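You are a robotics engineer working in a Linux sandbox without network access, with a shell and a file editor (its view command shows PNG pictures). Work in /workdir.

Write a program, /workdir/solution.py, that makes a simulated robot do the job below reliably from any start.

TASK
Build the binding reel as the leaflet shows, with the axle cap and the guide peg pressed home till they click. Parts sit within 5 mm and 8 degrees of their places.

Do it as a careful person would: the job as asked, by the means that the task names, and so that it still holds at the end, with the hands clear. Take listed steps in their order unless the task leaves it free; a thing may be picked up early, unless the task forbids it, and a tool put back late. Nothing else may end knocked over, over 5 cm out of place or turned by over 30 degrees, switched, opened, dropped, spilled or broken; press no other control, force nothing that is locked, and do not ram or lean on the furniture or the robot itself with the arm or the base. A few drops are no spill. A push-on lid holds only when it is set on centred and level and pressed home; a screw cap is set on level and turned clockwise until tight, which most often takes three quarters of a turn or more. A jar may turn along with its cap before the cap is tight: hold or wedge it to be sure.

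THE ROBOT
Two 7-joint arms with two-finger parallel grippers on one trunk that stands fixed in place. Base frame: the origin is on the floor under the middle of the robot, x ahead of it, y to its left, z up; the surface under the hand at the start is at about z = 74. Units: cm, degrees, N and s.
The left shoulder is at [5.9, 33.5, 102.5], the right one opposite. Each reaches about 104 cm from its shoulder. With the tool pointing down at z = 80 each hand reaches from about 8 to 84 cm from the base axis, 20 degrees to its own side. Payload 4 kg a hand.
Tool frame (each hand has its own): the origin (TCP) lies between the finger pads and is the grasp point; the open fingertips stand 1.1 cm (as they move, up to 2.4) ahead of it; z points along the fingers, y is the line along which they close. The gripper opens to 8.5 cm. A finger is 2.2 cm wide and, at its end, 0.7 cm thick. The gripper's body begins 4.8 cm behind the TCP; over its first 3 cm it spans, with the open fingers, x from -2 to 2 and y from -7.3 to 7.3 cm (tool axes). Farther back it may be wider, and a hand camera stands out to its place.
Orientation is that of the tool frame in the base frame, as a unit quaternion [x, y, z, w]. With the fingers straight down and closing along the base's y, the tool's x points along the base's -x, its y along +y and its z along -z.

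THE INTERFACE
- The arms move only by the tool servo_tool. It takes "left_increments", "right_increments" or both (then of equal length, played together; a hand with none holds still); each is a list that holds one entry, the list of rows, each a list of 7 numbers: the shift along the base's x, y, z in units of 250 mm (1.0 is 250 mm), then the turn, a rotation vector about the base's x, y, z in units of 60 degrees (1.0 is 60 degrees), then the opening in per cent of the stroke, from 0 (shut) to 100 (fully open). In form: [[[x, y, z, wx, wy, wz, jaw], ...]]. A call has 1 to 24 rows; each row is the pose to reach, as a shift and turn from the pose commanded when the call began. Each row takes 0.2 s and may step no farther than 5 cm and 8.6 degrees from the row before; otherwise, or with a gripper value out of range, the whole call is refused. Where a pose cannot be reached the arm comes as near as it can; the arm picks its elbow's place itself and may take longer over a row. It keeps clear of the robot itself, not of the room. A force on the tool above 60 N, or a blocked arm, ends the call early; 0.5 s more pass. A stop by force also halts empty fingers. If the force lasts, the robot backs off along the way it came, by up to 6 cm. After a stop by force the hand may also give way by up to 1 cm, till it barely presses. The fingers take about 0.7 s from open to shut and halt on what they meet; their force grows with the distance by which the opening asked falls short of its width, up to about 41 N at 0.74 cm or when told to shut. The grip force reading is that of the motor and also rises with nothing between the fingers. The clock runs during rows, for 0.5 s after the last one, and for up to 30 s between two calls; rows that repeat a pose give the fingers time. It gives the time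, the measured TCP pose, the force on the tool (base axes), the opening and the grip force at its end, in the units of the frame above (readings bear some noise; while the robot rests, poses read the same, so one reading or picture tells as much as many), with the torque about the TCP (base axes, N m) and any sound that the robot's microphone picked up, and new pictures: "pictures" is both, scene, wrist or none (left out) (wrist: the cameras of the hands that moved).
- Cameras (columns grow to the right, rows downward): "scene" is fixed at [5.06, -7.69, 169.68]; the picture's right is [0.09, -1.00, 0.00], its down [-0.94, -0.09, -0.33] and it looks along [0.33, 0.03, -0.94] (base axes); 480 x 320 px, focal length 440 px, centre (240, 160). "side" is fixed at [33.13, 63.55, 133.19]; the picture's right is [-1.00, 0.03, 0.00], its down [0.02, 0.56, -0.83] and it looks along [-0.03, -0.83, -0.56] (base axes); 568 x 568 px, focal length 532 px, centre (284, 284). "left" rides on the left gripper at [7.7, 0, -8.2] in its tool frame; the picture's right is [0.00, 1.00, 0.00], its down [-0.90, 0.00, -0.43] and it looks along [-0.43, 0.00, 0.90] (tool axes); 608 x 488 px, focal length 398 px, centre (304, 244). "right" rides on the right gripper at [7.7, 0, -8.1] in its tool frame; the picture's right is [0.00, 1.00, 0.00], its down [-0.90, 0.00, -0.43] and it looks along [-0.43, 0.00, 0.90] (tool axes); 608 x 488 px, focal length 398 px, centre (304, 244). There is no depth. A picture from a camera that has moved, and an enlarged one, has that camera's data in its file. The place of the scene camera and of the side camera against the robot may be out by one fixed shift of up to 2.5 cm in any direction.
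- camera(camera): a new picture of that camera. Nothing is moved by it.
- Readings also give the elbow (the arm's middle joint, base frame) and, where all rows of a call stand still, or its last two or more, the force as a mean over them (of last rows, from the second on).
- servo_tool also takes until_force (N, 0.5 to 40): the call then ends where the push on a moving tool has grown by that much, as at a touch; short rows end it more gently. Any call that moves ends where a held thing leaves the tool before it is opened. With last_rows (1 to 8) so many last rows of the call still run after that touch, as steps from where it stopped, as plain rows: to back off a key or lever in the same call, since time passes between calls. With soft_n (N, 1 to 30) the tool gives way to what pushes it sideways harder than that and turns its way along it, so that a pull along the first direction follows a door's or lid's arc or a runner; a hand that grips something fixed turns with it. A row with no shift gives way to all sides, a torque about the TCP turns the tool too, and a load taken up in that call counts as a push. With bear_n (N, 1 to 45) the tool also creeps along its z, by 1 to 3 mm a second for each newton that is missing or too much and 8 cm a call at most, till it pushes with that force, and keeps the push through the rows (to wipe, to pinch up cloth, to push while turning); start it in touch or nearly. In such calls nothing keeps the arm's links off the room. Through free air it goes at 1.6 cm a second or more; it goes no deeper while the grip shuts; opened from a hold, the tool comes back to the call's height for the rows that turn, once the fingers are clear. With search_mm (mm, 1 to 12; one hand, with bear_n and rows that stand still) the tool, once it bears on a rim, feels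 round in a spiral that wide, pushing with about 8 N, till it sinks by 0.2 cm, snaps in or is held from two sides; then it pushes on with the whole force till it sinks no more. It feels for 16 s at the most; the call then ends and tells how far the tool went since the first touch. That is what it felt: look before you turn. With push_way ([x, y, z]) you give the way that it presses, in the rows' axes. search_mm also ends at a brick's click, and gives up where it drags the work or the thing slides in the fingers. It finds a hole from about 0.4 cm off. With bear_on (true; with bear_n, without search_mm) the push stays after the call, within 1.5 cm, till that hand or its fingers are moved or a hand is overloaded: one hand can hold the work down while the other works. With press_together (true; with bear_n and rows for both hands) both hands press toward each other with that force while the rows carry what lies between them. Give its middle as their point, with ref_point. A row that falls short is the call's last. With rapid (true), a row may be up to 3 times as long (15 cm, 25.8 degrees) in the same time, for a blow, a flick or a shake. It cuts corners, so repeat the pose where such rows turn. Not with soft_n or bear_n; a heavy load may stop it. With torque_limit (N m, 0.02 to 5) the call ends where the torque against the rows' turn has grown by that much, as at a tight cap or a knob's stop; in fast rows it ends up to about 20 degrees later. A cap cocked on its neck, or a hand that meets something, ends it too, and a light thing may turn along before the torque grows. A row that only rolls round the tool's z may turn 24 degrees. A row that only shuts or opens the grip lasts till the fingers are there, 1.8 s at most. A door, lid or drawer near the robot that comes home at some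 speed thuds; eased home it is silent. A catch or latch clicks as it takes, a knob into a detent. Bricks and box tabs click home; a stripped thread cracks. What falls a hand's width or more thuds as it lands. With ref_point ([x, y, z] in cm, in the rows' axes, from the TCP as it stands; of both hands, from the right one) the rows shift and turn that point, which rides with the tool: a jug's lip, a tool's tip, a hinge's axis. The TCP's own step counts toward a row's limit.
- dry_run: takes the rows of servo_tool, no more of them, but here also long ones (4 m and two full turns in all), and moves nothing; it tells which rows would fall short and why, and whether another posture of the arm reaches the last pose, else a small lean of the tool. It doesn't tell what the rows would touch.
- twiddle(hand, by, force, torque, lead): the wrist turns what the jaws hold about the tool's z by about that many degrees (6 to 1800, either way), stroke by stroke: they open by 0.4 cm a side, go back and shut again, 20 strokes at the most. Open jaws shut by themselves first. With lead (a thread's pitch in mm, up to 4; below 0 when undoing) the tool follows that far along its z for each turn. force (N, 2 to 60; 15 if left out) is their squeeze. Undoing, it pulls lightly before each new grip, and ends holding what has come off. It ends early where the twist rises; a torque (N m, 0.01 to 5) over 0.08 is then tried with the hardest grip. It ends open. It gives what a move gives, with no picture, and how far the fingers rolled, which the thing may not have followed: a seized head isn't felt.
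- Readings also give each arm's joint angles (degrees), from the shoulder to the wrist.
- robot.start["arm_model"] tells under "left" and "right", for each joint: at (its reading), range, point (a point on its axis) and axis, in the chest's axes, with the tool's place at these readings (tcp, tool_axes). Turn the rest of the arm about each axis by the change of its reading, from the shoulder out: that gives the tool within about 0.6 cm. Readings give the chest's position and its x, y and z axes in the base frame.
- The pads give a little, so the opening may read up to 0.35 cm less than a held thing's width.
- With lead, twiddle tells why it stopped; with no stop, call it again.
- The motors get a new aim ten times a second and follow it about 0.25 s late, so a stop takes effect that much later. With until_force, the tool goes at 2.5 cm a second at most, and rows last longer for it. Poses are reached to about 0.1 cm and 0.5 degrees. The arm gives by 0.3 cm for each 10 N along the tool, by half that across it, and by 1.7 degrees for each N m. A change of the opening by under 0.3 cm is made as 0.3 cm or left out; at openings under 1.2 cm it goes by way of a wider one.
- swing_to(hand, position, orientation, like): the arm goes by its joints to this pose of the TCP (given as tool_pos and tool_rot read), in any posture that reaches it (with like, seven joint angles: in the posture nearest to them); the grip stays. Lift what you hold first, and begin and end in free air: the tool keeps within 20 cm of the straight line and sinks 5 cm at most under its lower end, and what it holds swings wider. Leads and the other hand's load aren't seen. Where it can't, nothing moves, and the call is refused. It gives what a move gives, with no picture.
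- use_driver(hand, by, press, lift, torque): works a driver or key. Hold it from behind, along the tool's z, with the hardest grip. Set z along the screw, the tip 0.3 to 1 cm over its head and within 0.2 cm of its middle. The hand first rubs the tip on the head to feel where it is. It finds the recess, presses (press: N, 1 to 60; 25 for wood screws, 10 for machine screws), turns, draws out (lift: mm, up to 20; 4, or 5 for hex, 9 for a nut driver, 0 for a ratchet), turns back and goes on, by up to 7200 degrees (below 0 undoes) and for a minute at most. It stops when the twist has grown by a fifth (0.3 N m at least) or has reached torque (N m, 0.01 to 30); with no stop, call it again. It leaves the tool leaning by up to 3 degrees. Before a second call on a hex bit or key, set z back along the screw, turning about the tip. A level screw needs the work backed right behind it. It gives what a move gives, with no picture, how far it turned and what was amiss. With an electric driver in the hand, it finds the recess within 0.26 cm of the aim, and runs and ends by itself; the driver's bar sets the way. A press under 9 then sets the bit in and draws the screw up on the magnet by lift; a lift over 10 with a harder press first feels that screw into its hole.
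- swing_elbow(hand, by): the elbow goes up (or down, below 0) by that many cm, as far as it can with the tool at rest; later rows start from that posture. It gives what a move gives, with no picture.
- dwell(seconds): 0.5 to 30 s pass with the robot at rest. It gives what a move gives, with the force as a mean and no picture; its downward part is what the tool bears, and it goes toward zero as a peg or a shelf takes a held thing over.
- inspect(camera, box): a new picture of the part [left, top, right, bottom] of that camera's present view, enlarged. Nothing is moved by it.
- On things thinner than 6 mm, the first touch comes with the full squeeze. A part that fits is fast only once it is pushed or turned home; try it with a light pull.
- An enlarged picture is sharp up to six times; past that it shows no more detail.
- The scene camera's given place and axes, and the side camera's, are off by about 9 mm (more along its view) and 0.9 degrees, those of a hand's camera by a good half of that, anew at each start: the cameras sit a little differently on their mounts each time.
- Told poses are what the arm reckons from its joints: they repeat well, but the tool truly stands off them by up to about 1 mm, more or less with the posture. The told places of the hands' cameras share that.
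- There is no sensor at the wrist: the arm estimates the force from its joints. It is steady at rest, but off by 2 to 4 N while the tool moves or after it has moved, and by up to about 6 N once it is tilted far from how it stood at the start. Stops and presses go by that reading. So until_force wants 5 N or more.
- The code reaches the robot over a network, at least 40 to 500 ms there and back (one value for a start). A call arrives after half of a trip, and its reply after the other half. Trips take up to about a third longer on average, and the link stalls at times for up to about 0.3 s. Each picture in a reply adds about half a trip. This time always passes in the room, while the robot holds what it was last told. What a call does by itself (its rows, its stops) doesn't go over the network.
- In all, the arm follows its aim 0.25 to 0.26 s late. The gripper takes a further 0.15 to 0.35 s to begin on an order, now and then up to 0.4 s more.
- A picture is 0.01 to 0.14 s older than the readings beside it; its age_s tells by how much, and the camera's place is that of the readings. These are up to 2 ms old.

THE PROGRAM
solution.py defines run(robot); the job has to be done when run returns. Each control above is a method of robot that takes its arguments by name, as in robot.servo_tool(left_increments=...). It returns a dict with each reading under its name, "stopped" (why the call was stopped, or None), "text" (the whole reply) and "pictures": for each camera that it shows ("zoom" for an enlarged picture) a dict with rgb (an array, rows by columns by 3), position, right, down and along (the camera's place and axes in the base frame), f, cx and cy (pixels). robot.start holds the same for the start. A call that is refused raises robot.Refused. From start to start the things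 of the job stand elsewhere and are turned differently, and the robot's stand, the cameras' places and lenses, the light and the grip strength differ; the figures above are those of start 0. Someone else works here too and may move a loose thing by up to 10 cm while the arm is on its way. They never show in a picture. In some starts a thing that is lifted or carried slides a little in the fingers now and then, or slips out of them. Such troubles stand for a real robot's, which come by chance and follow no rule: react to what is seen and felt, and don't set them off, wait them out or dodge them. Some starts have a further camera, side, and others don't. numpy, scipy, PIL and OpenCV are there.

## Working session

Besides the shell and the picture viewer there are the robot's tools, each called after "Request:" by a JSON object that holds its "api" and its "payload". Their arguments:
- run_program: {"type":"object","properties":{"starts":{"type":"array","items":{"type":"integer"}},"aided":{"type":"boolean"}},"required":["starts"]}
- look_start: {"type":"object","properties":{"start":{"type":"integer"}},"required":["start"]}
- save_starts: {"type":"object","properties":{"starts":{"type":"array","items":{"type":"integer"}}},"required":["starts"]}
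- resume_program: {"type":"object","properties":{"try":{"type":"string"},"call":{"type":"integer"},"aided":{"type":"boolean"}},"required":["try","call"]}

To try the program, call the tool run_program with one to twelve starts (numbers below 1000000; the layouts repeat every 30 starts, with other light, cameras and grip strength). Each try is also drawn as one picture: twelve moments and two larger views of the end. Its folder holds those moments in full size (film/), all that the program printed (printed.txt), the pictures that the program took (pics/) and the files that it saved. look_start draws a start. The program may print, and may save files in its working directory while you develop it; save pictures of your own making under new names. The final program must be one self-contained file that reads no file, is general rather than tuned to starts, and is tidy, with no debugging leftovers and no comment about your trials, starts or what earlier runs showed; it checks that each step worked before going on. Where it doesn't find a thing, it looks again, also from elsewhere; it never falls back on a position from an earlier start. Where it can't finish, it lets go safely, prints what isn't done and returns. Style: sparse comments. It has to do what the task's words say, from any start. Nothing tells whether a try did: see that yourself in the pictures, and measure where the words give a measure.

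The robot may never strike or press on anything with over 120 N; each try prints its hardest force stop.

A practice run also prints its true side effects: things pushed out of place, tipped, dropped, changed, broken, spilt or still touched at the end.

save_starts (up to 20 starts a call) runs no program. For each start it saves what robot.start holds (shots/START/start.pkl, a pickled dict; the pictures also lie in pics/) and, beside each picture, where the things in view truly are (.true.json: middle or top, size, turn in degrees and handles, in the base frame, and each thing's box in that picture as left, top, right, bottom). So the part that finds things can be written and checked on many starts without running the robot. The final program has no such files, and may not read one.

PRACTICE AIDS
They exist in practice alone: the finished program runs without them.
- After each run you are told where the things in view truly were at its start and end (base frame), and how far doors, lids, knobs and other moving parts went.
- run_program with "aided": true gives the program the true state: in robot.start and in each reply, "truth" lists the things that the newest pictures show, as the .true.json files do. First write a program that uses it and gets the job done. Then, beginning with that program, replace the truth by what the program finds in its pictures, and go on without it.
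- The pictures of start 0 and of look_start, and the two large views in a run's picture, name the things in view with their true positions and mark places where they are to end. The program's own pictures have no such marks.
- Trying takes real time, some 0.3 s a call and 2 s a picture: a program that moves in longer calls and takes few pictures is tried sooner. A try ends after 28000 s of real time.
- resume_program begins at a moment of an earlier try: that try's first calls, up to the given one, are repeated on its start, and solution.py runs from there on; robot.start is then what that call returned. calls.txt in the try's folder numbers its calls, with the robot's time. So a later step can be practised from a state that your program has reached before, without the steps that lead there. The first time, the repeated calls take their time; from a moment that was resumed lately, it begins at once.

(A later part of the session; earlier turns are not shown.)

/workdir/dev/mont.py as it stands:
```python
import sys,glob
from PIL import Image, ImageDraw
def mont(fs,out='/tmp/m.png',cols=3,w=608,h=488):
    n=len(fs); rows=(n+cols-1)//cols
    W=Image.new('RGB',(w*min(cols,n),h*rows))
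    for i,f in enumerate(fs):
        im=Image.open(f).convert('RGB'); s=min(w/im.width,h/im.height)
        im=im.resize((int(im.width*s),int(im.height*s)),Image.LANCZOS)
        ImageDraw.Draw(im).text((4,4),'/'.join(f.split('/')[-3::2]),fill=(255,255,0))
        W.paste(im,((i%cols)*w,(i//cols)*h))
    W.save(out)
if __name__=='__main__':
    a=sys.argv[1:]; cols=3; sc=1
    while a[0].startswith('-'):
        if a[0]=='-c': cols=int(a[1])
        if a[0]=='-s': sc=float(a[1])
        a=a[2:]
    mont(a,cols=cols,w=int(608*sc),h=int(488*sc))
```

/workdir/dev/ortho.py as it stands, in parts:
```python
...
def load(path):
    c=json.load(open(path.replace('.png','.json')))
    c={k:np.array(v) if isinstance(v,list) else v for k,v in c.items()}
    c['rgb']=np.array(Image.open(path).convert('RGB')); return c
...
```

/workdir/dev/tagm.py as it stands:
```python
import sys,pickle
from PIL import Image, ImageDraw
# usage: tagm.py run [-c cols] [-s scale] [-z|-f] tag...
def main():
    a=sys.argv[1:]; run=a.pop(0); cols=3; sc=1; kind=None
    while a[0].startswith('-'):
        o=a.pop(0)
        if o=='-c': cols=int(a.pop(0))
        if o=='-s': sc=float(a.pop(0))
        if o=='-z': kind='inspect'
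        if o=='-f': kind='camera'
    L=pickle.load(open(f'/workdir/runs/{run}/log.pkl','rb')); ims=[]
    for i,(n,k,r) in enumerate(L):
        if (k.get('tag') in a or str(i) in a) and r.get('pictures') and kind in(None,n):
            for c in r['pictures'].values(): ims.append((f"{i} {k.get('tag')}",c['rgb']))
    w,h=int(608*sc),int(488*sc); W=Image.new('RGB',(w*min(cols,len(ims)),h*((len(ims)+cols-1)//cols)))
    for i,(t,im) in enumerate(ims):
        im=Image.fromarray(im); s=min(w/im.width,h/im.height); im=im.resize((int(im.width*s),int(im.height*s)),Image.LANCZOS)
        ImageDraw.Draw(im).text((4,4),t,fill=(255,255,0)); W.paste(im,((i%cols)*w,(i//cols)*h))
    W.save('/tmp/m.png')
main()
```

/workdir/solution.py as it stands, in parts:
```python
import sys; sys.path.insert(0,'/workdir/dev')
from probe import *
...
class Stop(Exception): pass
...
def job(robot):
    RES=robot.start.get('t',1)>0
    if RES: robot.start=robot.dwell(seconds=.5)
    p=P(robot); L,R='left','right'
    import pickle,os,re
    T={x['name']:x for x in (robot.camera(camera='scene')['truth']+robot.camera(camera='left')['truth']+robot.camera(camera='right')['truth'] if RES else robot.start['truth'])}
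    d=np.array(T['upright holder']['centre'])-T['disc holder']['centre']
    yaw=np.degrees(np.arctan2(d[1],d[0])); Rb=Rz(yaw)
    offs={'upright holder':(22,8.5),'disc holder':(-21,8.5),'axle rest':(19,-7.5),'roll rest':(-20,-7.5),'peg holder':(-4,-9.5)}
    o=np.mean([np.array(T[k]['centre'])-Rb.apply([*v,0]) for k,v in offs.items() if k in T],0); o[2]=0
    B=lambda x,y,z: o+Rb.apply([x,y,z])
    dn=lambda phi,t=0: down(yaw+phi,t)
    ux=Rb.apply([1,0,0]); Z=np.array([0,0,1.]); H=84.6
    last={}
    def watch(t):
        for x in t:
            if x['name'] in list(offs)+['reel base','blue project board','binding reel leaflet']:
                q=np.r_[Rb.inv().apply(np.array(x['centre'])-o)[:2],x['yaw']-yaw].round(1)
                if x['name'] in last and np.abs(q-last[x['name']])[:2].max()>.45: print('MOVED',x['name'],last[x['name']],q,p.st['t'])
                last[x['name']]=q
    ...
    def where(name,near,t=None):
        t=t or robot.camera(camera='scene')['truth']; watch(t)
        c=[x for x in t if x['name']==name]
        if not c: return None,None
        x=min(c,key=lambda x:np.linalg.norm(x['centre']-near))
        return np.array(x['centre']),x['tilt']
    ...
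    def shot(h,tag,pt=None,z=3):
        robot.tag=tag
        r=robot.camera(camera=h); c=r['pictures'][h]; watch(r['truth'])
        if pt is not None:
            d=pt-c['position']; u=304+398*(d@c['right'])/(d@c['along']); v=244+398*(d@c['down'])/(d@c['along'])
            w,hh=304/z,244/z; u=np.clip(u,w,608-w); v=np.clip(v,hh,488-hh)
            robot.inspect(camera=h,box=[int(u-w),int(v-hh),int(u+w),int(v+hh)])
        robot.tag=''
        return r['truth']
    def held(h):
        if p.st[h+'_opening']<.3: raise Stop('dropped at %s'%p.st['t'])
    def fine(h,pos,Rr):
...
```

View /tmp/m.png

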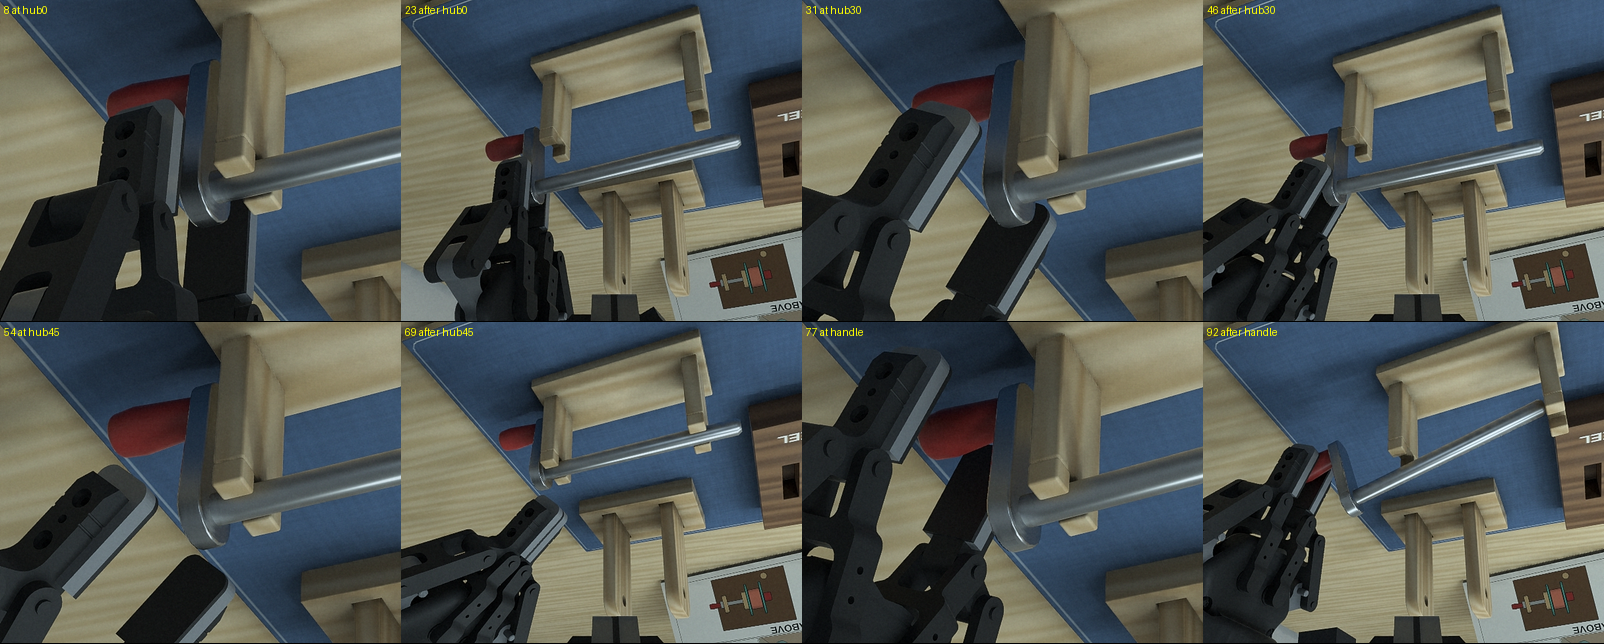

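```bash
cd /workdir; python3 - <<'E'
import pickle,numpy as np
from scipy.spatial.transform import Rotation as R
L=pickle.load(open('runs/015_start2/log.pkl','rb'))
for i,(n,k,r) in enumerate(L):
    if 47<i<78 and n=='servo_tool':
        w=np.array(r['right_tool_pos'])-30.95*R.from_quat(r['right_tool_rot']).apply([0,0,1])
        print(i,r['right_tool_pos'],w.round(1),r['right_elbow'],r['right_joint angles'],(r['stopped'] or '')[:130])
E
python3 dev/mont.py -c 3 -s .85 runs/015_start2/film/$(ls runs/015_start2/film | sed -n 8p) shots/2/pics/000_scene.png shots/1/pics/000_scene.png
```

```text
48 [38.97, -25.44, 81.76] [ 39.3 -40.8 108.6] [26.49, -45.9, 136.9] [-30.7, 35.5, -23.5, 125.3, -31.1, 31.7, 129.5] 
49 [39.0, -29.99, 89.59] [ 39.2 -45.4 116.4] [19.51, -43.79, 140.89] [-36.7, 24.5, -21.1, 119.0, -25.9, 50.5, 126.5] 
50 [39.14, -31.98, 88.1] [ 39.4 -54.  109.9] [22.19, -52.2, 136.21] [-48.5, 37.1, -23.0, 115.2, -30.6, 57.5, 141.0] 
52 [39.18, -26.33, 82.73] [ 39.6 -48.  104.8] [27.39, -51.71, 133.61] [-40.0, 42.7, -21.9, 121.5, -39.1, 43.9, 147.6] stopped in row 3 (right hand): the arm was blocked; the commanded pose is now the measured one
55 [39.19, -26.33, 82.72] [ 39.6 -48.  104.8] [27.39, -51.71, 133.61] [-40.0, 42.7, -21.9, 121.5, -39.1, 43.8, 147.6] 
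57 [39.2, -26.3, 85.73] [ 39.5 -47.9 107.8] [25.31, -49.99, 135.8] [-40.2, 38.0, -22.1, 120.9, -38.1, 48.1, 144.2] 
62 [39.21, -26.27, 93.74] [ 39.6 -47.9 115.9] [19.7, -45.81, 140.21] [-41.3, 26.7, -22.9, 117.2, -36.2, 60.7, 135.4] 
63 [39.12, -26.3, 85.65] [ 39.5 -48.1 107.6] [25.19, -50.49, 135.6] [-40.9, 38.5, -23.0, 120.9, -37.6, 47.9, 143.9] 
64 [38.47, -31.53, 85.99] [ 39.5 -53.5 107.7] [24.21, -52.2, 135.23] [-45.2, 39.2, -19.2, 116.2, -31.9, 56.0, 145.6] stopped in row 3 (right hand): the arm was blocked (forearm on something outside); the commanded pose is now the measured one
65 [38.33, -23.46, 85.95] [ 39.4 -45.4 107.8] [25.7, -49.5, 135.81] [-38.6, 38.1, -24.9, 122.9, -39.4, 45.9, 143.2] 
70 [38.62, -25.42, 84.08] [ 39.7 -48.  105.2] [26.81, -52.2, 133.6] [-41.5, 42.6, -24.5, 121.2, -37.6, 46.0, 146.4] stopped in row 2 (right hand): the force on the tool passed its limit at 67 N (the readings are from after the stop); the commande
71 [38.61, -25.45, 84.11] [ 39.6 -48.  105.3] [26.71, -52.19, 133.7] [-41.5, 42.5, -24.4, 121.2, -37.5, 46.1, 146.3] 
72 [38.71, -31.86, 90.44] [ 39.7 -54.3 111.7] [21.5, -51.1, 137.2] [-47.9, 34.8, -21.7, 113.6, -30.8, 63.1, 141.8] 
73 [39.06, -30.57, 86.24] [ 39.4 -43.8 114.2] [21.6, -43.3, 140.18] [-31.6, 26.6, -17.8, 121.3, -24.2, 43.3, 125.2] 
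75 [39.01, -26.73, 78.1] [ 39.3 -39.8 106.2] [29.1, -45.29, 135.39] [-26.8, 38.8, -20.5, 126.6, -29.9, 24.2, 128.8] 
```

View /tmp/m.png

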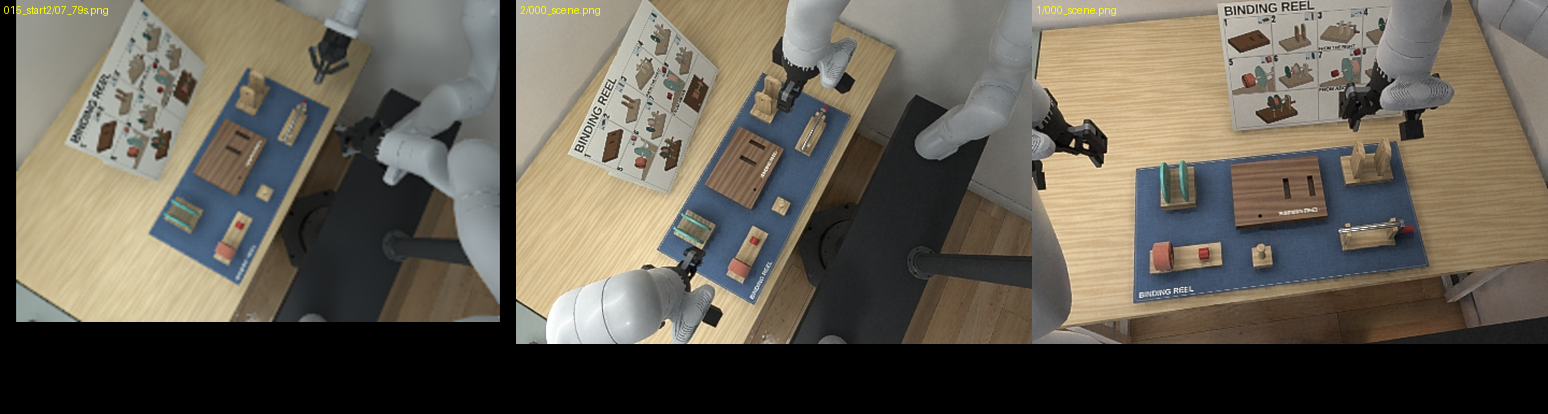

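```bash
cd /workdir
python3 - <<'E'
import pickle
L=pickle.load(open('runs/010_start3/log.pkl','rb'))
print([(i,k['tag']) for i,(n,k,r) in enumerate(L) if n=='camera' and k.get('tag')])
E
python3 dev/tagm.py 013_start2 -c 3 -s .85 -z 'pre axle' 'pre coral binding roll' 'pre axle cap' 'pre peg' 'hover peg' 'held axle cap'
```

```text
[(5, 'cal'), (7, 'cal'), (9, 'cal'), (12, 'pre upright'), (19, 'held upright'), (28, 'hover upright'), (33, 'set upright'), (37, 'pre upright'), (44, 'held upright'), (49, 'hover upright'), (54, 'set upright'), (59, 'pre axle'), (64, 'held axle'), (69, 'before axle'), (77, 'hover axle'), (86, 'in axle'), (93, 'brace'), (97, 'home'), (101, 'pre reel disc'), (107, 'high reel disc'), (110, 'held reel disc'), (119, 'hover reel disc'), (124, 'on reel disc'), (128, 'set reel disc'), (132, 'pre coral binding roll'), (138, 'high coral binding roll'), (141, 'held coral binding roll'), (150, 'hover coral binding roll'), (155, 'on coral binding roll'), (159, 'set coral binding roll'), (163, 'pre reel disc'), (169, 'high reel disc'), (172, 'held reel disc'), (179, 'hover reel disc'), (184, 'on reel disc'), (188, 'set reel disc'), (192, 'pre axle cap'), (198, 'high axle cap'), (201, 'held axle cap'), (210, 'hover axle cap'), (215, 'on axle cap'), (232, 'set axle cap'), (239, 'pre peg'), (245, 'held peg')]
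```

View /tmp/m.png

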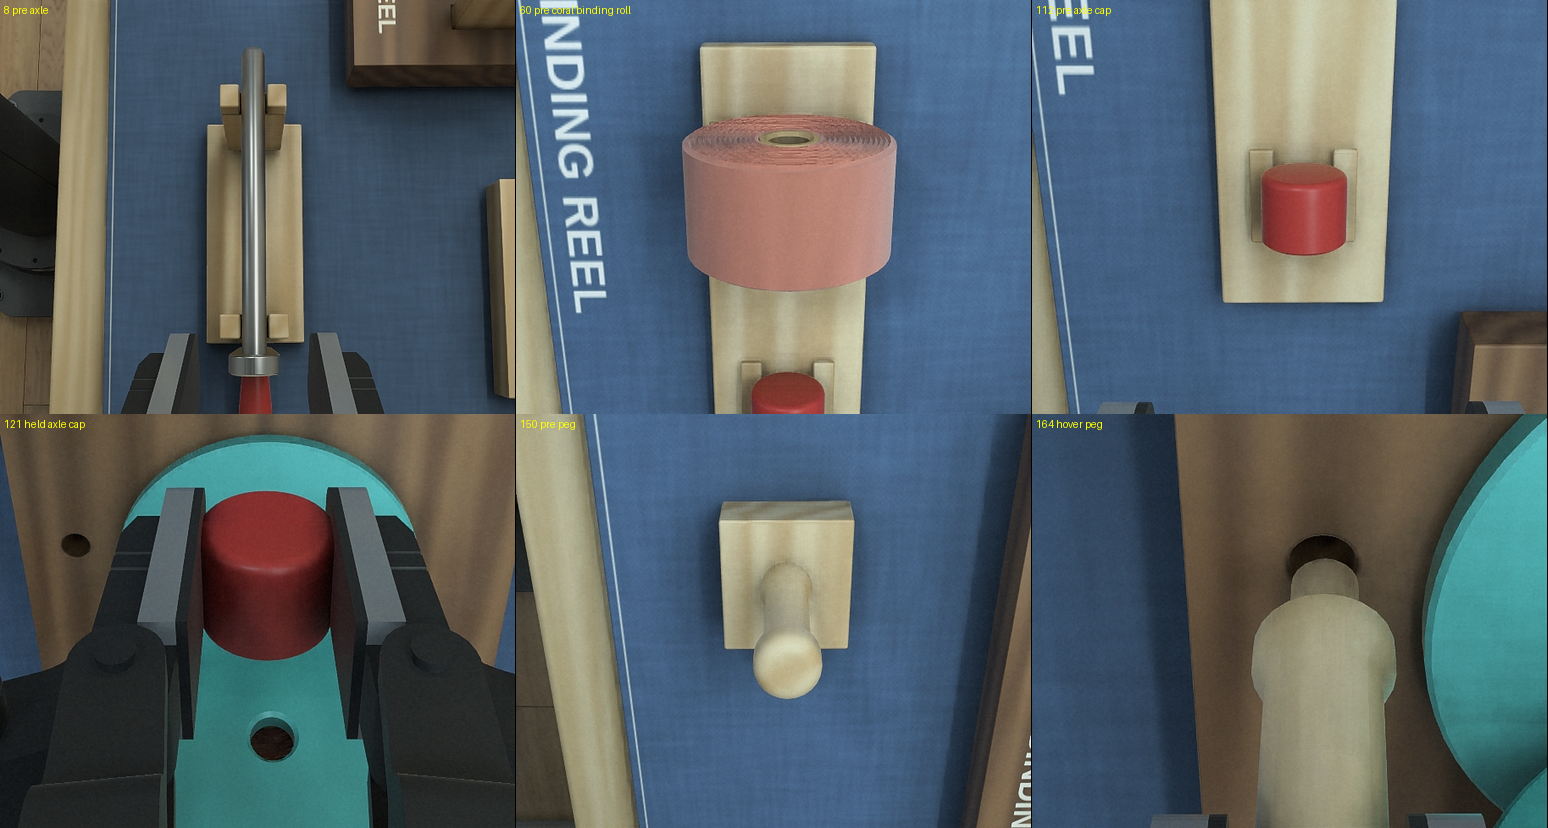

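```bash
cd /workdir; cat > src/a_geom.py <<'E'
"""Build the binding reel. Units are cm and degrees; poses are 4 x 4 matrices."""
from functools import lru_cache

import cv2
import numpy as np
from numpy.linalg import inv, norm
from scipy.spatial import ConvexHull
from scipy.spatial.transform import Rotation

X, Y, Z = np.eye(3)
RNG = np.random.default_rng(0)


# ---------------------------------------------------------------- geometry

def pose(at=(0, 0, 0), turn=(0, 0, 0)):
    T = np.eye(4)
    T[:3, :3] = Rotation.from_rotvec(turn, degrees=True).as_matrix()
    T[:3, 3] = at
    return T


def spin(axis, angle):
    return pose(turn=axis * angle)


def put(T, points):
    return np.asarray(points, float) @ np.swapaxes(T[..., :3, :3], -1, -2) + (
        T[:3, 3] if T.ndim == 2 else T[:, None, :3, 3])


def turn_of(T):
    return Rotation.from_matrix(T[:3, :3]).as_rotvec(degrees=True)


def unit(v):
    return v / (norm(v, axis=-1, keepdims=True) + 1e-12)


def angle(a, b):
    return np.degrees(np.arccos(np.clip(unit(a) @ unit(b), -1, 1)))


def turn_onto(a, b):
    return unit(np.cross(a, b)) * angle(a, b)


def yaw_of(T):
    return np.degrees(np.arctan2(T[1, 0], T[0, 0]))


def box(sx, sy, sz, x=0, y=0, z=0):
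    """Corners of a box that stands on (x, y, z)."""
    return np.array([[x + i * sx / 2, y + j * sy / 2, z + k * sz]
                     for i in (-1, 1) for j in (-1, 1) for k in (0, 1)])


def ring(x, r, z=0, n=32):
    """Circle round the x axis."""
    a = (np.arange(n) + .5) * 2 * np.pi / n
    r = r * (1 + (np.pi / n) ** 2 / 3)
    return np.c_[np.full(n, x), r * np.cos(a), z + r * np.sin(a)]


def lathe(*profile, z=0, n=32):
    return np.vstack([ring(x, r, z, n) for x, r in profile])


def oblong(x, z, sx, sy):
    return box(sx, sy, 0, x, 0, z)[[0, 2, 6, 4]]


class Shape:
    """Convex solids (points, colour) and outlines on their faces (loop, normal, colour)."""

    def __init__(self, solids, marks=(), pitch=.25, grain=.6):
        self.planes, self.balls, lines, skin, tints = [], [], [], [], []
        for points, colour in solids:
            hull = ConvexHull(points)
            normals = hull.equations[:, :3]
            self.planes.append(np.unique(hull.equations.round(5), axis=0))
            middle = (points.min(0) + points.max(0)) / 2
            self.balls.append((middle, norm(points - middle, axis=1).max()))
            for i, (corners, others) in enumerate(zip(hull.simplices, hull.neighbors)):
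                for k, j in enumerate(others):
                    if j > i and normals[i] @ normals[j] < .9999:
                        a, b = points[np.delete(corners, k)]
                        lines.append((a, b, normals[i], normals[j], normals[i] + normals[j], colour))
            faces = points[hull.simplices]
            area = norm(np.cross(faces[:, 1] - faces[:, 0], faces[:, 2] - faces[:, 0]), axis=1)
            count = 20 * int(hull.area / grain ** 2 + 4)
            chosen = faces[RNG.choice(len(faces), count, p=area / area.sum())]
            cloud = np.vstack([points[hull.vertices], np.einsum('nk,nkd->nd', RNG.dirichlet([.6] * 3, count), chosen)])
            cloud = cloud[np.unique((cloud / grain).round(), axis=0, return_index=True)[1]]
            skin.append(cloud)
            tints += [colour] * len(cloud)
        for loop, normal, colour in marks:
            for a, b in zip(loop, np.roll(loop, 1, 0)):
                lines.append((a, b, normal, normal, loop.mean(0) - (a + b) / 2, colour))
        rows = []
        for a, b, n1, n2, out, colour in lines:
            length = norm(b - a)
            count = int(length / pitch + .999)
            sharp = n1 is n2 or n1 @ n2 < .8
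            rows += [[*(a + (b - a) * (k + .5) / count), *(b - a) / length, *n1, *n2, *unit(out),
                      sharp, colour, length / count] for k in range(count)]
        self.edges = np.array(rows)
        self.skin, self.tints = np.vstack(skin), np.array(tints)
        self.hulls = [points for points, _ in solids]
        self.corners = np.vstack(self.hulls)
        self.middle = (self.corners.min(0) + self.corners.max(0)) / 2
        self.radius = norm(self.corners - self.middle, axis=1).max()

    def hides(self, points, eye, grow):
        """Which points this shape hides from the eye, all in its own frame."""
        hidden = np.zeros(len(points), bool)
        ray = eye - points
        length = norm(ray, axis=1)
        ray = ray / length[:, None]
        for planes, (middle, radius) in zip(self.planes, self.balls):
            along = np.clip(((middle - points) * ray).sum(1), 0, length)
            near = np.flatnonzero(norm(points + ray * along[:, None] - middle, axis=1) < radius + grow)
            if len(near):
                height = points[near] @ planes[:, :3].T + planes[:, 3] - grow
                rate = ray[near] @ planes[:, :3].T
                t = -height / np.where(abs(rate) < 1e-9, 1e-9, rate)
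                enter = np.where(rate < 0, t, 0).max(1)
                leave = np.where(rate >= 0, t, np.inf).min(1)
                hidden[near] |= np.maximum(enter, 0) < np.minimum(leave, length[near])
        return hidden

    def gap(self, points, limit):
        """Least distance from the points to this shape, up to a limit."""
        least = limit
        for planes, (middle, radius) in zip(self.planes, self.balls):
            near = points[norm(points - middle, axis=1) < radius + least]
            if len(near):
                least = min(least, (near @ planes[:, :3].T + planes[:, 3]).max(1).min())
        return least


class Body:
    """A shape whose pose is given in the frame of its parent: a body, a hand's name or None."""

    def __init__(self, name, shape, parent, local):
        self.name, self.shape, self.parent, self.local = name, shape, parent, local

    def world(self, tools=None):
        if isinstance(self.parent, Body):
            return self.parent.world(tools) @ self.local
        return tools[self.parent] @ self.local if self.parent else self.local

    def chain(self):
        return [self] + (self.parent.chain() if isinstance(self.parent, Body) else [])


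# ---------------------------------------------------------------- the kit

BLUE, BROWN, WOOD, TEAL, CORAL, RED, STEEL, BLACK = range(8)
STAND_UP = spin(Y, 90)
SLOTS = (1.9, 7.5)
PEG_HOLE = (-4.55, -5.8, 2.6)
AXLE_HEIGHT = 9.8


def upright_points():
    a = np.radians(np.linspace(0, 90, 7))
    side = np.vstack([[2.5, 0], np.c_[1 + 1.5 * np.cos(a), 9.7 + 1.5 * np.sin(a)]])
    return np.array([[x, s * y, z] for x in (-.6, .6) for s in (-1, 1) for y, z in side])


def bores(x, r, colour, z=0):
    return [(ring(s * x, r, z, 20), s * X, colour) for s in (-1, 1)]


# Round parts lie along x and go on toward +x; the axle's origin is its tip.
SHAPES = {
    'board': Shape([(box(62, 31, .8, z=-.8), BLUE)], pitch=1, grain=2.5),
    'base': Shape([(box(20, 15, 2.6), BROWN)],
                  [(oblong(x, 2.6, 1.29, 5.06), Z, BROWN) for x in SLOTS]
                  + [(put(pose(PEG_HOLE) @ STAND_UP, ring(0, .42, n=20)), Z, BROWN)], grain=1),
    'upright holder': Shape([(box(11, 7, 1.6), WOOD)], [(oblong(x, 1.6, 1.4, 5.2), Z, WOOD) for x in (-2.8, 2.8)]),
    'axle rest': Shape([(box(11.5, 5, .8), WOOD)] + [(box(1, 2.6, 5.6, x, 0, .8), WOOD) for x in (-5, 5)]),
    'disc holder': Shape([(box(7.5, 9, 2.6), WOOD)]),
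    'roll rest': Shape([(box(15, 5, .8), WOOD)]),
    'peg holder': Shape([(box(4, 4, 2), WOOD)]),
    'upright': Shape([(upright_points(), WOOD)], bores(.6, .62, WOOD, 9.2)),
    'axle': Shape([(lathe((0, .35), (.3, .5), (13, .5)), STEEL),
                   (np.vstack([lathe((13, 1.05), (13.8, 1.05)), lathe((13, .85), (13.8, .85), z=-4)]), STEEL),
                   (lathe((13.8, .62), (15.3, .8), (16.5, .7), (16.8, .45), z=-4, n=20), RED)], grain=.4),
    'disc': Shape([(lathe((-.3, 4.45), (.3, 4.45), n=64), TEAL)], bores(.3, .7, TEAL)),
    'roll': Shape([(lathe((-1.6, 2.75), (1.6, 2.75), n=48), CORAL)], bores(1.6, .85, CORAL)),
    'cap': Shape([(lathe((-1, .95), (-.94, 1.09), (-.8, 1.15), (1, 1.15)), RED)], bores(1, .55, RED)[1:], grain=.4),
    'peg': Shape([(lathe((0, .3), (-.15, .39), (-1.4, .39), n=24), WOOD),
                  (lathe((-1.4, .8), (-1.8, .8), n=24), WOOD),
                  (lathe((-1.8, .6), (-5.8, .6), n=24), WOOD),
                  (lathe((-5.6, .6), (-6, .85), (-6.4, .9), (-6.9, .78), (-7.2, .45), n=24), WOOD)], grain=.4),
}
E
cat > src/b_vision.py <<'E'


# ---------------------------------------------------------------- the hands' shape

def finger_reach(opening):
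    return 2.4 - 1.3 * (opening / 8.5) ** 2


def slab(half, *outline):
    return np.array([[x, y, z] for x in (-half, half) for y, z in outline])


@lru_cache(None)
def fingers(opening):
    w, e = opening / 2, finger_reach(opening)
    pad = np.vstack([slab(1.1, (w, e - .3), (w + .8, e - .3), (w + 1.45, e - 1.3), (w + 1.45, e - 3.75), (w, e - 3.75)),
                     slab(.8, (w, e), (w + .7, e))])
    link = slab(1.35, (w + .2, e - 3.75), (w + 1.9, e - 3.4), (w + 3.2, e - 5), (w / 2 + 4.9, -8.7), (3.5, -9))
    knuckle = slab(1.95, (w + .2, e - 4.3), (w + .8, e - 3.85), (w + 1.4, e - 4.5), (2, -8), (.7, -7.5))
    return Shape([(part * [1, s, 1], BLACK) for s in (-1, 1) for part in (pad, link, knuckle)], pitch=9, grain=.5)


WRIST = Shape([(np.vstack([slab(1.6, (-3.8, -6.3), (3.8, -6.3)), put(STAND_UP, lathe((10, 3.8), (14, 3.8), n=12))]), BLACK),
               (put(STAND_UP, lathe((14, 4.7), (35, 4.9), n=12)), BLACK),
               (put(pose((7.7, 0, -8.15), Y * -25.5), box(3, 4.6, 2.7, z=-2.9)), BLACK),
               (box(5, 2, 2, 6, 0, -13), BLACK)], pitch=9, grain=1.2)
CAMERA = pose((7.7, 0, -8.15), Y * -25.5) @ spin(Z, 90)


# ---------------------------------------------------------------- seeing

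# Per colour: mean and spread of (log r/g, log b/g).
COLOURS = np.array([[-.36, .34, .13, .12], [.28, -.21, .09, .09], [.14, -.38, .07, .13], [-1.0, -.05, .4, .13],
                    [.47, -.13, .13, .1], [1.25, .03, .4, .25], [0, 0, .18, .2]])


class Lens:
    """What is learnt about a hand's camera: how it sits on its mount, and its colour cast."""

    def __init__(self):
        self.local, self.cast = np.eye(4), np.zeros(2)


class View:
    """One picture, with the hands as they stood when it was taken."""

    def __init__(self, picture, lens, hand, tools, openings):
        self.rgb, self.lens, self.hand = picture['rgb'], lens, hand
        self.tools, self.openings = dict(tools), dict(openings)
        self.f, self.centre = picture['f'], np.array([picture['cx'], picture['cy']]) - .5
        self.size = np.array(self.rgb.shape[1::-1])
        axes = np.array([picture[k] for k in ('right', 'down', 'along')]).T
        self.told = pose(picture['position'], Rotation.from_matrix(axes).as_rotvec(degrees=True))
        self.local = np.eye(4)
        self.cache = {}

    def world(self):
        return self.told @ self.lens.local @ self.local

    def project(self, points):
        q = put(inv(self.world()), points)
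        return q[..., :2] / np.maximum(q[..., 2:], .1) * self.f + self.centre, q[..., 2]

    def smooth(self, blur):
        if blur not in self.cache:
            self.cache[blur] = cv2.GaussianBlur(self.rgb.astype(np.float32), (0, 0), blur)
        return self.cache[blur]

    def chroma(self, rgb):
        logs = np.log(rgb + 2)
        return logs[..., ::2] - logs[..., 1:2] - self.lens.cast

    def likeness(self, rgb, colour):
        """0 to 1: how well pixels match a colour (one for all, or one for each row)."""
        model = COLOURS[colour][..., None, :]
        return 1 / (1 + (((self.chroma(rgb) - model[..., :2]) / model[..., 2:]) ** 2).sum(-1) ** 3 / 60)

    def blockers(self, bodies):
        found = [(b.shape, b.world(self.tools), -.03) for b in bodies]
        for hand, tool in self.tools.items():
            found.append((fingers(round(self.openings[hand], 1)), tool, .12))
            if hand != self.hand:
                found.append((WRIST, tool, .5))
        return found

    def shows(self, points, bodies):
        uv, depth = self.project(points)
        seen = (depth > 3) & (uv > 4).all(1) & (uv < self.size - 5).all(1)
        eye = self.world()[:3, 3]
        for shape, T, grow in self.blockers(bodies):
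            if seen.any():
                back = inv(T)
                seen[seen] = ~shape.hides(put(back, points[seen]), put(back, eye), grow)
        return seen


def motion(T, points):
    """How points move with a shift (cm) and a turn (degrees) of the frame T in its own axes."""
    axes = T[:3, :3].T
    swing = np.cross(axes, (points - T[:3, 3])[:, None]) * np.pi / 180
    return np.concatenate([np.broadcast_to(axes, swing.shape), swing], 1)


class Fit:
    """Moves bodies and views within their given slack till their edges lie on those in the pictures."""

    BINS = 16

    def __init__(self, views, bodies, slack, marks=(), view_slack=(.08, .12)):
        self.views, self.bodies = views, bodies
        self.shown = list(dict.fromkeys([b for b in slack if isinstance(b, Body)] + list(marks)))
        slack = {**slack, **{v: np.repeat(view_slack, 3) for v in views}}
        self.frames = list(slack)
        self.slack = np.array([np.broadcast_to(slack[f], 6) for f in self.frames], float)
        for view in views:
            view.local = np.eye(4)
        self.starts = [f.local for f in self.frames]
        self.x = np.zeros(self.slack.shape)

    def apply(self):
        for frame, start, step in zip(self.frames, self.starts, self.x * self.slack):
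            frame.local = start @ pose(step[:3], step[3:])

    def rates(self, body, points, tools):
        rates = np.zeros((len(points), len(self.frames), 6, 3))
        for link in body.chain():
            if link in self.frames:
                rates[:, self.frames.index(link)] = motion(link.world(tools), points)
        return rates

    def outline(self, view, limit):
        """Visible edge points: pixel, normal, pixels per cm, rate per unknown, colour, weight and owner."""
        camera = view.world()
        eye, parts = camera[:3, 3], []
        for index, body in enumerate(self.shown):
            T, e = body.world(view.tools), body.shape.edges
            sight = unit(put(inv(T), eye) - e[:, :3])
            a, b = (e[:, 6:9] * sight).sum(1), (e[:, 9:12] * sight).sum(1)
            rim = a * b < 0
            e = np.c_[e, np.where(rim, 1, .7)][rim | ((np.minimum(a, b) > .08) & (e[:, 15] > 0))]
            parts.append(np.c_[put(T, e[:, :3]), e[:, 3:6] @ T[:3, :3].T, e[:, 12:15] @ T[:3, :3].T,
                               e[:, 16:], np.full(len(e), index)])
        e = np.vstack(parts)
        e = e[view.shows(e[:, :3], self.bodies)]
        uv, depth = view.project(e[:, :3])
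        along = (view.project(e[:, :3] + e[:, 3:6] * .01)[0] - uv) * 100
        normal = unit(along)[:, ::-1] * [1, -1]
        normal *= np.where(((view.project(e[:, :3] + e[:, 6:9] * .01)[0] - uv) * normal).sum(1) < 0, -1, 1)[:, None]
        weight = norm(along, axis=1) * depth / view.f * e[:, 10] * e[:, 11]
        owner = e[:, 12].astype(int)
        keep = np.zeros(len(e), bool)
        for index in np.unique(owner):
            mine = np.flatnonzero(owner == index)
            stride = len(mine) // limit + 1
            keep[mine[::stride]] = True
            weight[mine] *= stride
        e, uv, depth, normal, weight, owner = (v[keep] for v in (e, uv, depth, normal, weight, owner))
        slope = np.c_[normal * view.f, -((uv - view.centre) * normal).sum(1)] / depth[:, None] @ camera[:3, :3].T
        rates = np.zeros((len(e), len(self.frames), 6, 3))
        for index in np.unique(owner):
            rates[owner == index] = self.rates(self.shown[index], e[owner == index, :3], view.tools)
        for frame in (view, view.lens):
            if frame in self.frames:
                rates[:, self.frames.index(frame)] = -motion(camera, e[:, :3])
        rates = np.einsum('nfkd,nd->nfk', rates, slope) * self.slack
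        return uv, normal, view.f / depth, rates, e[:, 9].astype(int), weight, owner

    def measure(self, grain, limit):
        """Edge evidence across each outline point, in bins of about `grain` cm."""
        rows = []
        for view in self.views:
            uv, normal, scale, rates, colour, weight, owner = self.outline(view, limit)
            if not len(uv):
                continue
            step = max(.8, grain * np.median(scale))
            across = np.arange(-self.BINS - 3, self.BINS + 4)[:, None, None] * step * normal[:, None, None]
            aside = np.arange(-2, 3)[:, None] * max(1.5, min(step, 3)) * (normal[:, ::-1] * [1, -1])[:, None, None]
            grid = (uv[:, None, None] + across + aside).astype(np.float32).reshape(len(uv), -1, 2)
            rgb = cv2.remap(view.smooth(round(max(.7, .45 * step), 1)), grid, None, cv2.INTER_LINEAR,
                            borderMode=cv2.BORDER_REPLICATE).reshape(len(uv), -1, 5, 3).mean(2)
            tone = np.sqrt(rgb + 4)
            jump = norm(tone[:, 4:-2] - tone[:, 2:-4], axis=2)
            inside = np.maximum(view.likeness(rgb[:, :-6], colour), view.likeness(rgb[:, 1:-5], colour))
            evidence = jump ** 2 / (jump ** 2 + .5) * (.25 + .75 * inside)
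            rows.append((jump, evidence, rates / step, weight, owner, np.median(scale) / step + 0 * weight))
        return [np.concatenate(column) for column in zip(*rows)]

    def search(self, grain, spread):
        """Random search, frame by frame, for the offsets with the most evidence."""
        found = self.measure(grain, 120)
        if not found:
            return
        jump, evidence, rates, weight = found[:4]
        crest = jump / (cv2.dilate(jump, np.ones((1, 5))) + 1e-6)
        table = cv2.GaussianBlur(evidence * crest ** 2, (5, 1), .8) * weight[:, None]
        offset = np.full(len(table), self.BINS + .5)
        for k in range(len(self.frames)):
            mine = np.flatnonzero(abs(rates[:, k]).sum(1) > 1e-6)
            if not len(mine):
                continue
            reach = np.sqrt(np.average(rates[mine, k] ** 2, 0, weight[mine])) + 1e-6
            root = np.diag(np.minimum(spread, self.BINS / 2.5 / reach) * (self.slack[k] > 0))
            elite = np.zeros((1, 6))
            for count in (900, 400, 300, 200):
                tries = np.vstack([elite, elite[RNG.integers(len(elite), size=count)] + RNG.normal(size=(count, 6)) @ root])
                bins = np.clip(offset[mine] + tries @ rates[mine, k].T, 0, 2 * self.BINS).astype(int)
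                score = table[mine, bins].sum(1) - .15 * ((self.x[k] + tries) ** 2).sum(1)
                elite = tries[np.argsort(-score)[:16]]
                root = (.5 * elite.std(0) + .15 * root.diagonal()) * np.eye(6)
            self.x[k] += elite[0]
            offset += rates[:, k] @ elite[0]
        self.apply()

    def polish(self, grain, window):
        """A robust least-squares step toward the nearest edges; also rates how well each body fits."""
        found = self.measure(grain, 250)
        self.quality, self.extent = ({b: 0. for b in self.shown} for _ in range(2))
        self.cover = np.eye(self.x.size)
        if not found:
            return
        jump, evidence, rates, weight, owner, scale = found
        left, mid, right = jump[:, :-2], jump[:, 1:-1], jump[:, 2:]
        spot = np.arange(1 - self.BINS, self.BINS) + np.clip(.5 * (left - right) / (left - 2 * mid + right - 1e-6), -.5, .5)
        peaks = evidence[:, 1:-1] * np.minimum(mid, 4) ** .3 * (mid >= np.maximum(left, right))
        rates, rows = rates.reshape(len(rates), -1), np.arange(len(rates))
        noise = np.hypot(.5, .025 * scale)
        step = np.zeros(self.x.size)
        for width in (window, window * .7, window * .5):
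            pull = np.exp(-.5 * ((spot - (rates @ step)[:, None]) / (width * noise[:, None])) ** 2)
            best = (peaks * pull).argmax(1)
            trust = evidence[rows, best + 1] * pull[rows, best] * weight / noise ** 2
            self.cover = inv(rates.T @ (rates * trust[:, None]) + np.eye(self.x.size))
            step = self.cover @ (rates.T @ (trust * spot[rows, best]) - self.x.ravel())
        self.x += step.reshape(-1, 6)
        self.apply()
        close = abs(spot - (rates @ step)[:, None]) < 2.5 * noise[:, None]
        match = np.minimum(2 * (evidence[:, 1:-1] * (peaks > 0) * close).max(1), 1)
        for index in np.unique(owner):
            self.extent[self.shown[index]] = weight[owner == index].sum()
            self.quality[self.shown[index]] = np.average(match[owner == index], weights=weight[owner == index] + 1e-9)

    def run(self, grains=(.12, .05)):
        for k, grain in enumerate(grains):
            self.search(grain, 1 if k == 0 else .5)
        for grain, window in ((.04, 4), (.025, 4), (.02, 3)):
            self.polish(grain, window)
        return self

    def doubt(self, body, target, point, tools):
        """Covariance of the offset between two bodies at a point."""
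        point = np.array([point])
        rates = (self.rates(body, point, tools) - self.rates(target, point, tools))[0] * self.slack[..., None]
        rates = rates.reshape(-1, 3)
        return rates.T @ self.cover @ rates
E
cat > dev/build.py <<'E'
import glob,sys
src=''.join(open(f).read() for f in sorted(glob.glob('/workdir/src/*.py')))
open('/workdir/dev/lib.py','w').write(src)
if 'final' in sys.argv: open('/workdir/solution.py','w').write(src)
E
cat > dev/vt.py <<'E'
"""vision test helpers"""
import sys,pickle,subprocess,time
subprocess.run([sys.executable,'/workdir/dev/build.py'])
sys.path.insert(0,'/workdir/dev')
from lib import *
np.set_printoptions(precision=3,suppress=True,linewidth=170)
def load(run):
    L=pickle.load(open(f'/workdir/runs/{run}/log.pkl','rb')); out=[]; st={}; lens={'left':Lens(),'right':Lens()}
    for i,(n,k,r) in enumerate(L):
        if 'left_tool_pos' in r: st=r
        if n in('camera','inspect') and k['camera'] in lens and st:
            h=k['camera']
            tools={a:pose(st[a+'_tool_pos'],Rotation.from_quat(st[a+'_tool_rot']).as_rotvec(degrees=True)) for a in lens}
            v=View(list(r['pictures'].values())[0],lens[h],h,tools,{a:st[a+'_opening'] for a in lens})
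            v.i=i; v.tag=k.get('tag'); v.zoom=n=='inspect'; v.truth=r.get('truth'); out.append(v)
    return L,out,lens
HOLD={'upright holder':(22,8.5),'disc holder':(-21,8.5),'axle rest':(19,-7.5),'roll rest':(-20,-7.5),'peg holder':(-4,-9.5)}
def world(truth):
    T={x['name']:x for x in truth}
    d=np.array(T['upright holder']['centre'])-T['disc holder']['centre']; yaw=np.degrees(np.arctan2(d[1],d[0]))
    o=np.mean([np.array(T[k]['centre'])-put(spin(Z,yaw),[*v,0]) for k,v in HOLD.items() if k in T],0); o[2]=74.8
    B={'board':Body('board',SHAPES['board'],None,pose(o,Z*yaw))}; b=B['board']
    for k,v in HOLD.items(): B[k]=Body(k,SHAPES[k],b,pose((*v,0)))
    x=T['reel base']; B['base']=Body('base',SHAPES['base'],b,inv(b.local)@pose((*x['centre'][:2],74.8),Z*(x['yaw'] if abs(x['yaw']-yaw)>4 else yaw)))
    for n,s,p,at,t in (('u0','upright','upright holder',(2.8,0,.4),0),('u1','upright','upright holder',(-2.8,0,.4),0),('axle','axle','axle rest',(-6.9,0,6.12),0),
        ('d0','disc','disc holder',(2,0,4.85),0),('d1','disc','disc holder',(-2,0,4.85),0),('roll','roll','roll rest',(-4,0,3.55),0),('cap','cap','roll rest',(4,0,1.97),0),('peg','peg','peg holder',(0,0,.6),90)):
        B[n]=Body(n,SHAPES[s],B[p],pose(at,Y*t))
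    return B
def draw(v,bodies,shown=None,sc=1,hands=False,crop=None):
    f=Fit.__new__(Fit); f.shown=list(shown or bodies); f.bodies=list(bodies); f.frames=[]; f.slack=np.zeros((0,6))
    uv=f.outline(v,9999)[0]
    im=cv2.resize(v.rgb,None,fx=sc,fy=sc,interpolation=cv2.INTER_CUBIC).copy()
    for p in uv: cv2.circle(im,tuple(((p+.5)*sc*16-8).round().astype(int)),10,(255,0,255),-1,cv2.LINE_AA,4)
    if hands:
        for shape,T,_ in v.blockers([]):
            for h in shape.hulls:
                q,d=v.project(put(T,h))
                if d.min()>1: cv2.polylines(im,[cv2.convexHull((q*sc).astype(np.int32))],True,(0,255,0),1)
    cv2.putText(im,f'{getattr(v,"i","")} {getattr(v,"tag","")}',(4,14),0,.45,(255,255,0))
    return im if crop is None else im[int(crop[1]*sc):int(crop[3]*sc),int(crop[0]*sc):int(crop[2]*sc)]
def sheet(ims,cols=2,out='/tmp/m.png',sc=1):
    h=max(i.shape[0] for i in ims); w=max(i.shape[1] for i in ims); W=np.zeros((h*((len(ims)+cols-1)//cols),w*min(cols,len(ims)),3),np.uint8)
    for k,i in enumerate(ims): W[k//cols*h:k//cols*h+i.shape[0],k%cols*w:k%cols*w+i.shape[1]]=i
    if sc!=1: W=cv2.resize(W,None,fx=sc,fy=sc,interpolation=cv2.INTER_AREA)
    cv2.imwrite(out,W[...,::-1])
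def six(T): return np.r_[T[:3,3],turn_of(T)]
E
cat > /tmp/t1.py <<'E'
import sys; sys.path.insert(0,'/workdir/dev')
from vt import *
L,V,lens=load('012_start4'); B=world(L[0][2]['truth']); bs=list(B.values())
cal=[v for v in V if v.tag=='cal']
pl=[.1,.1,0,0,0,.5]
t=time.time()
sl={lens['left']:[.4]*3+[.5]*3,lens['right']:[.4]*3+[.5]*3,B['base']:pl,**{B[k]:pl for k in HOLD}}
f=Fit(cal,bs,sl).run((.25,.12,.05)); print(time.time()-t)
for k in lens: print(six(lens[k].local))
print({b.name:round(q,2) for b,q in f.quality.items()})
for v in cal: print(six(v.local))
for k in ['base',*HOLD]: print(k,six(B[k].local))
sheet([draw(v,bs,hands=True) for v in cal],3)
E
python3 /tmp/t1.py
```

```text
1.5387232303619385
[-0.026  0.71  -1.008 -0.079 -0.14   0.005]
[ 0.272 -0.049  0.107 -0.111  0.028 -0.256]
{'base': np.float64(0.93), 'upright holder': np.float64(0.91), 'disc holder': np.float64(0.73), 'axle rest': np.float64(0.53), 'roll rest': np.float64(0.57), 'peg holder': np.float64(0.77)}
[ 0.055  0.036 -0.02   0.053 -0.037  0.035]
[-0.029  0.052 -0.006 -0.002  0.077 -0.   ]
[-0.027 -0.06  -0.015 -0.056 -0.047 -0.034]
[ 0.017 -0.008  0.01   0.029 -0.015  0.006]
[-0.027  0.007 -0.015  0.006  0.088  0.002]
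[ 0.021 -0.001  0.009 -0.041 -0.072 -0.023]
base [1.042 5.026 0.    0.    0.    0.028]
upright holder [22.043  8.534  0.     0.     0.    -0.076]
disc holder [-20.966   8.515   0.      0.      0.      0.115]
axle rest [19.061 -7.468  0.     0.     0.    -0.386]
roll rest [-19.974  -7.451   0.      0.      0.     -0.107]
peg holder [-3.977 -9.467  0.     0.     0.    -0.134]
```

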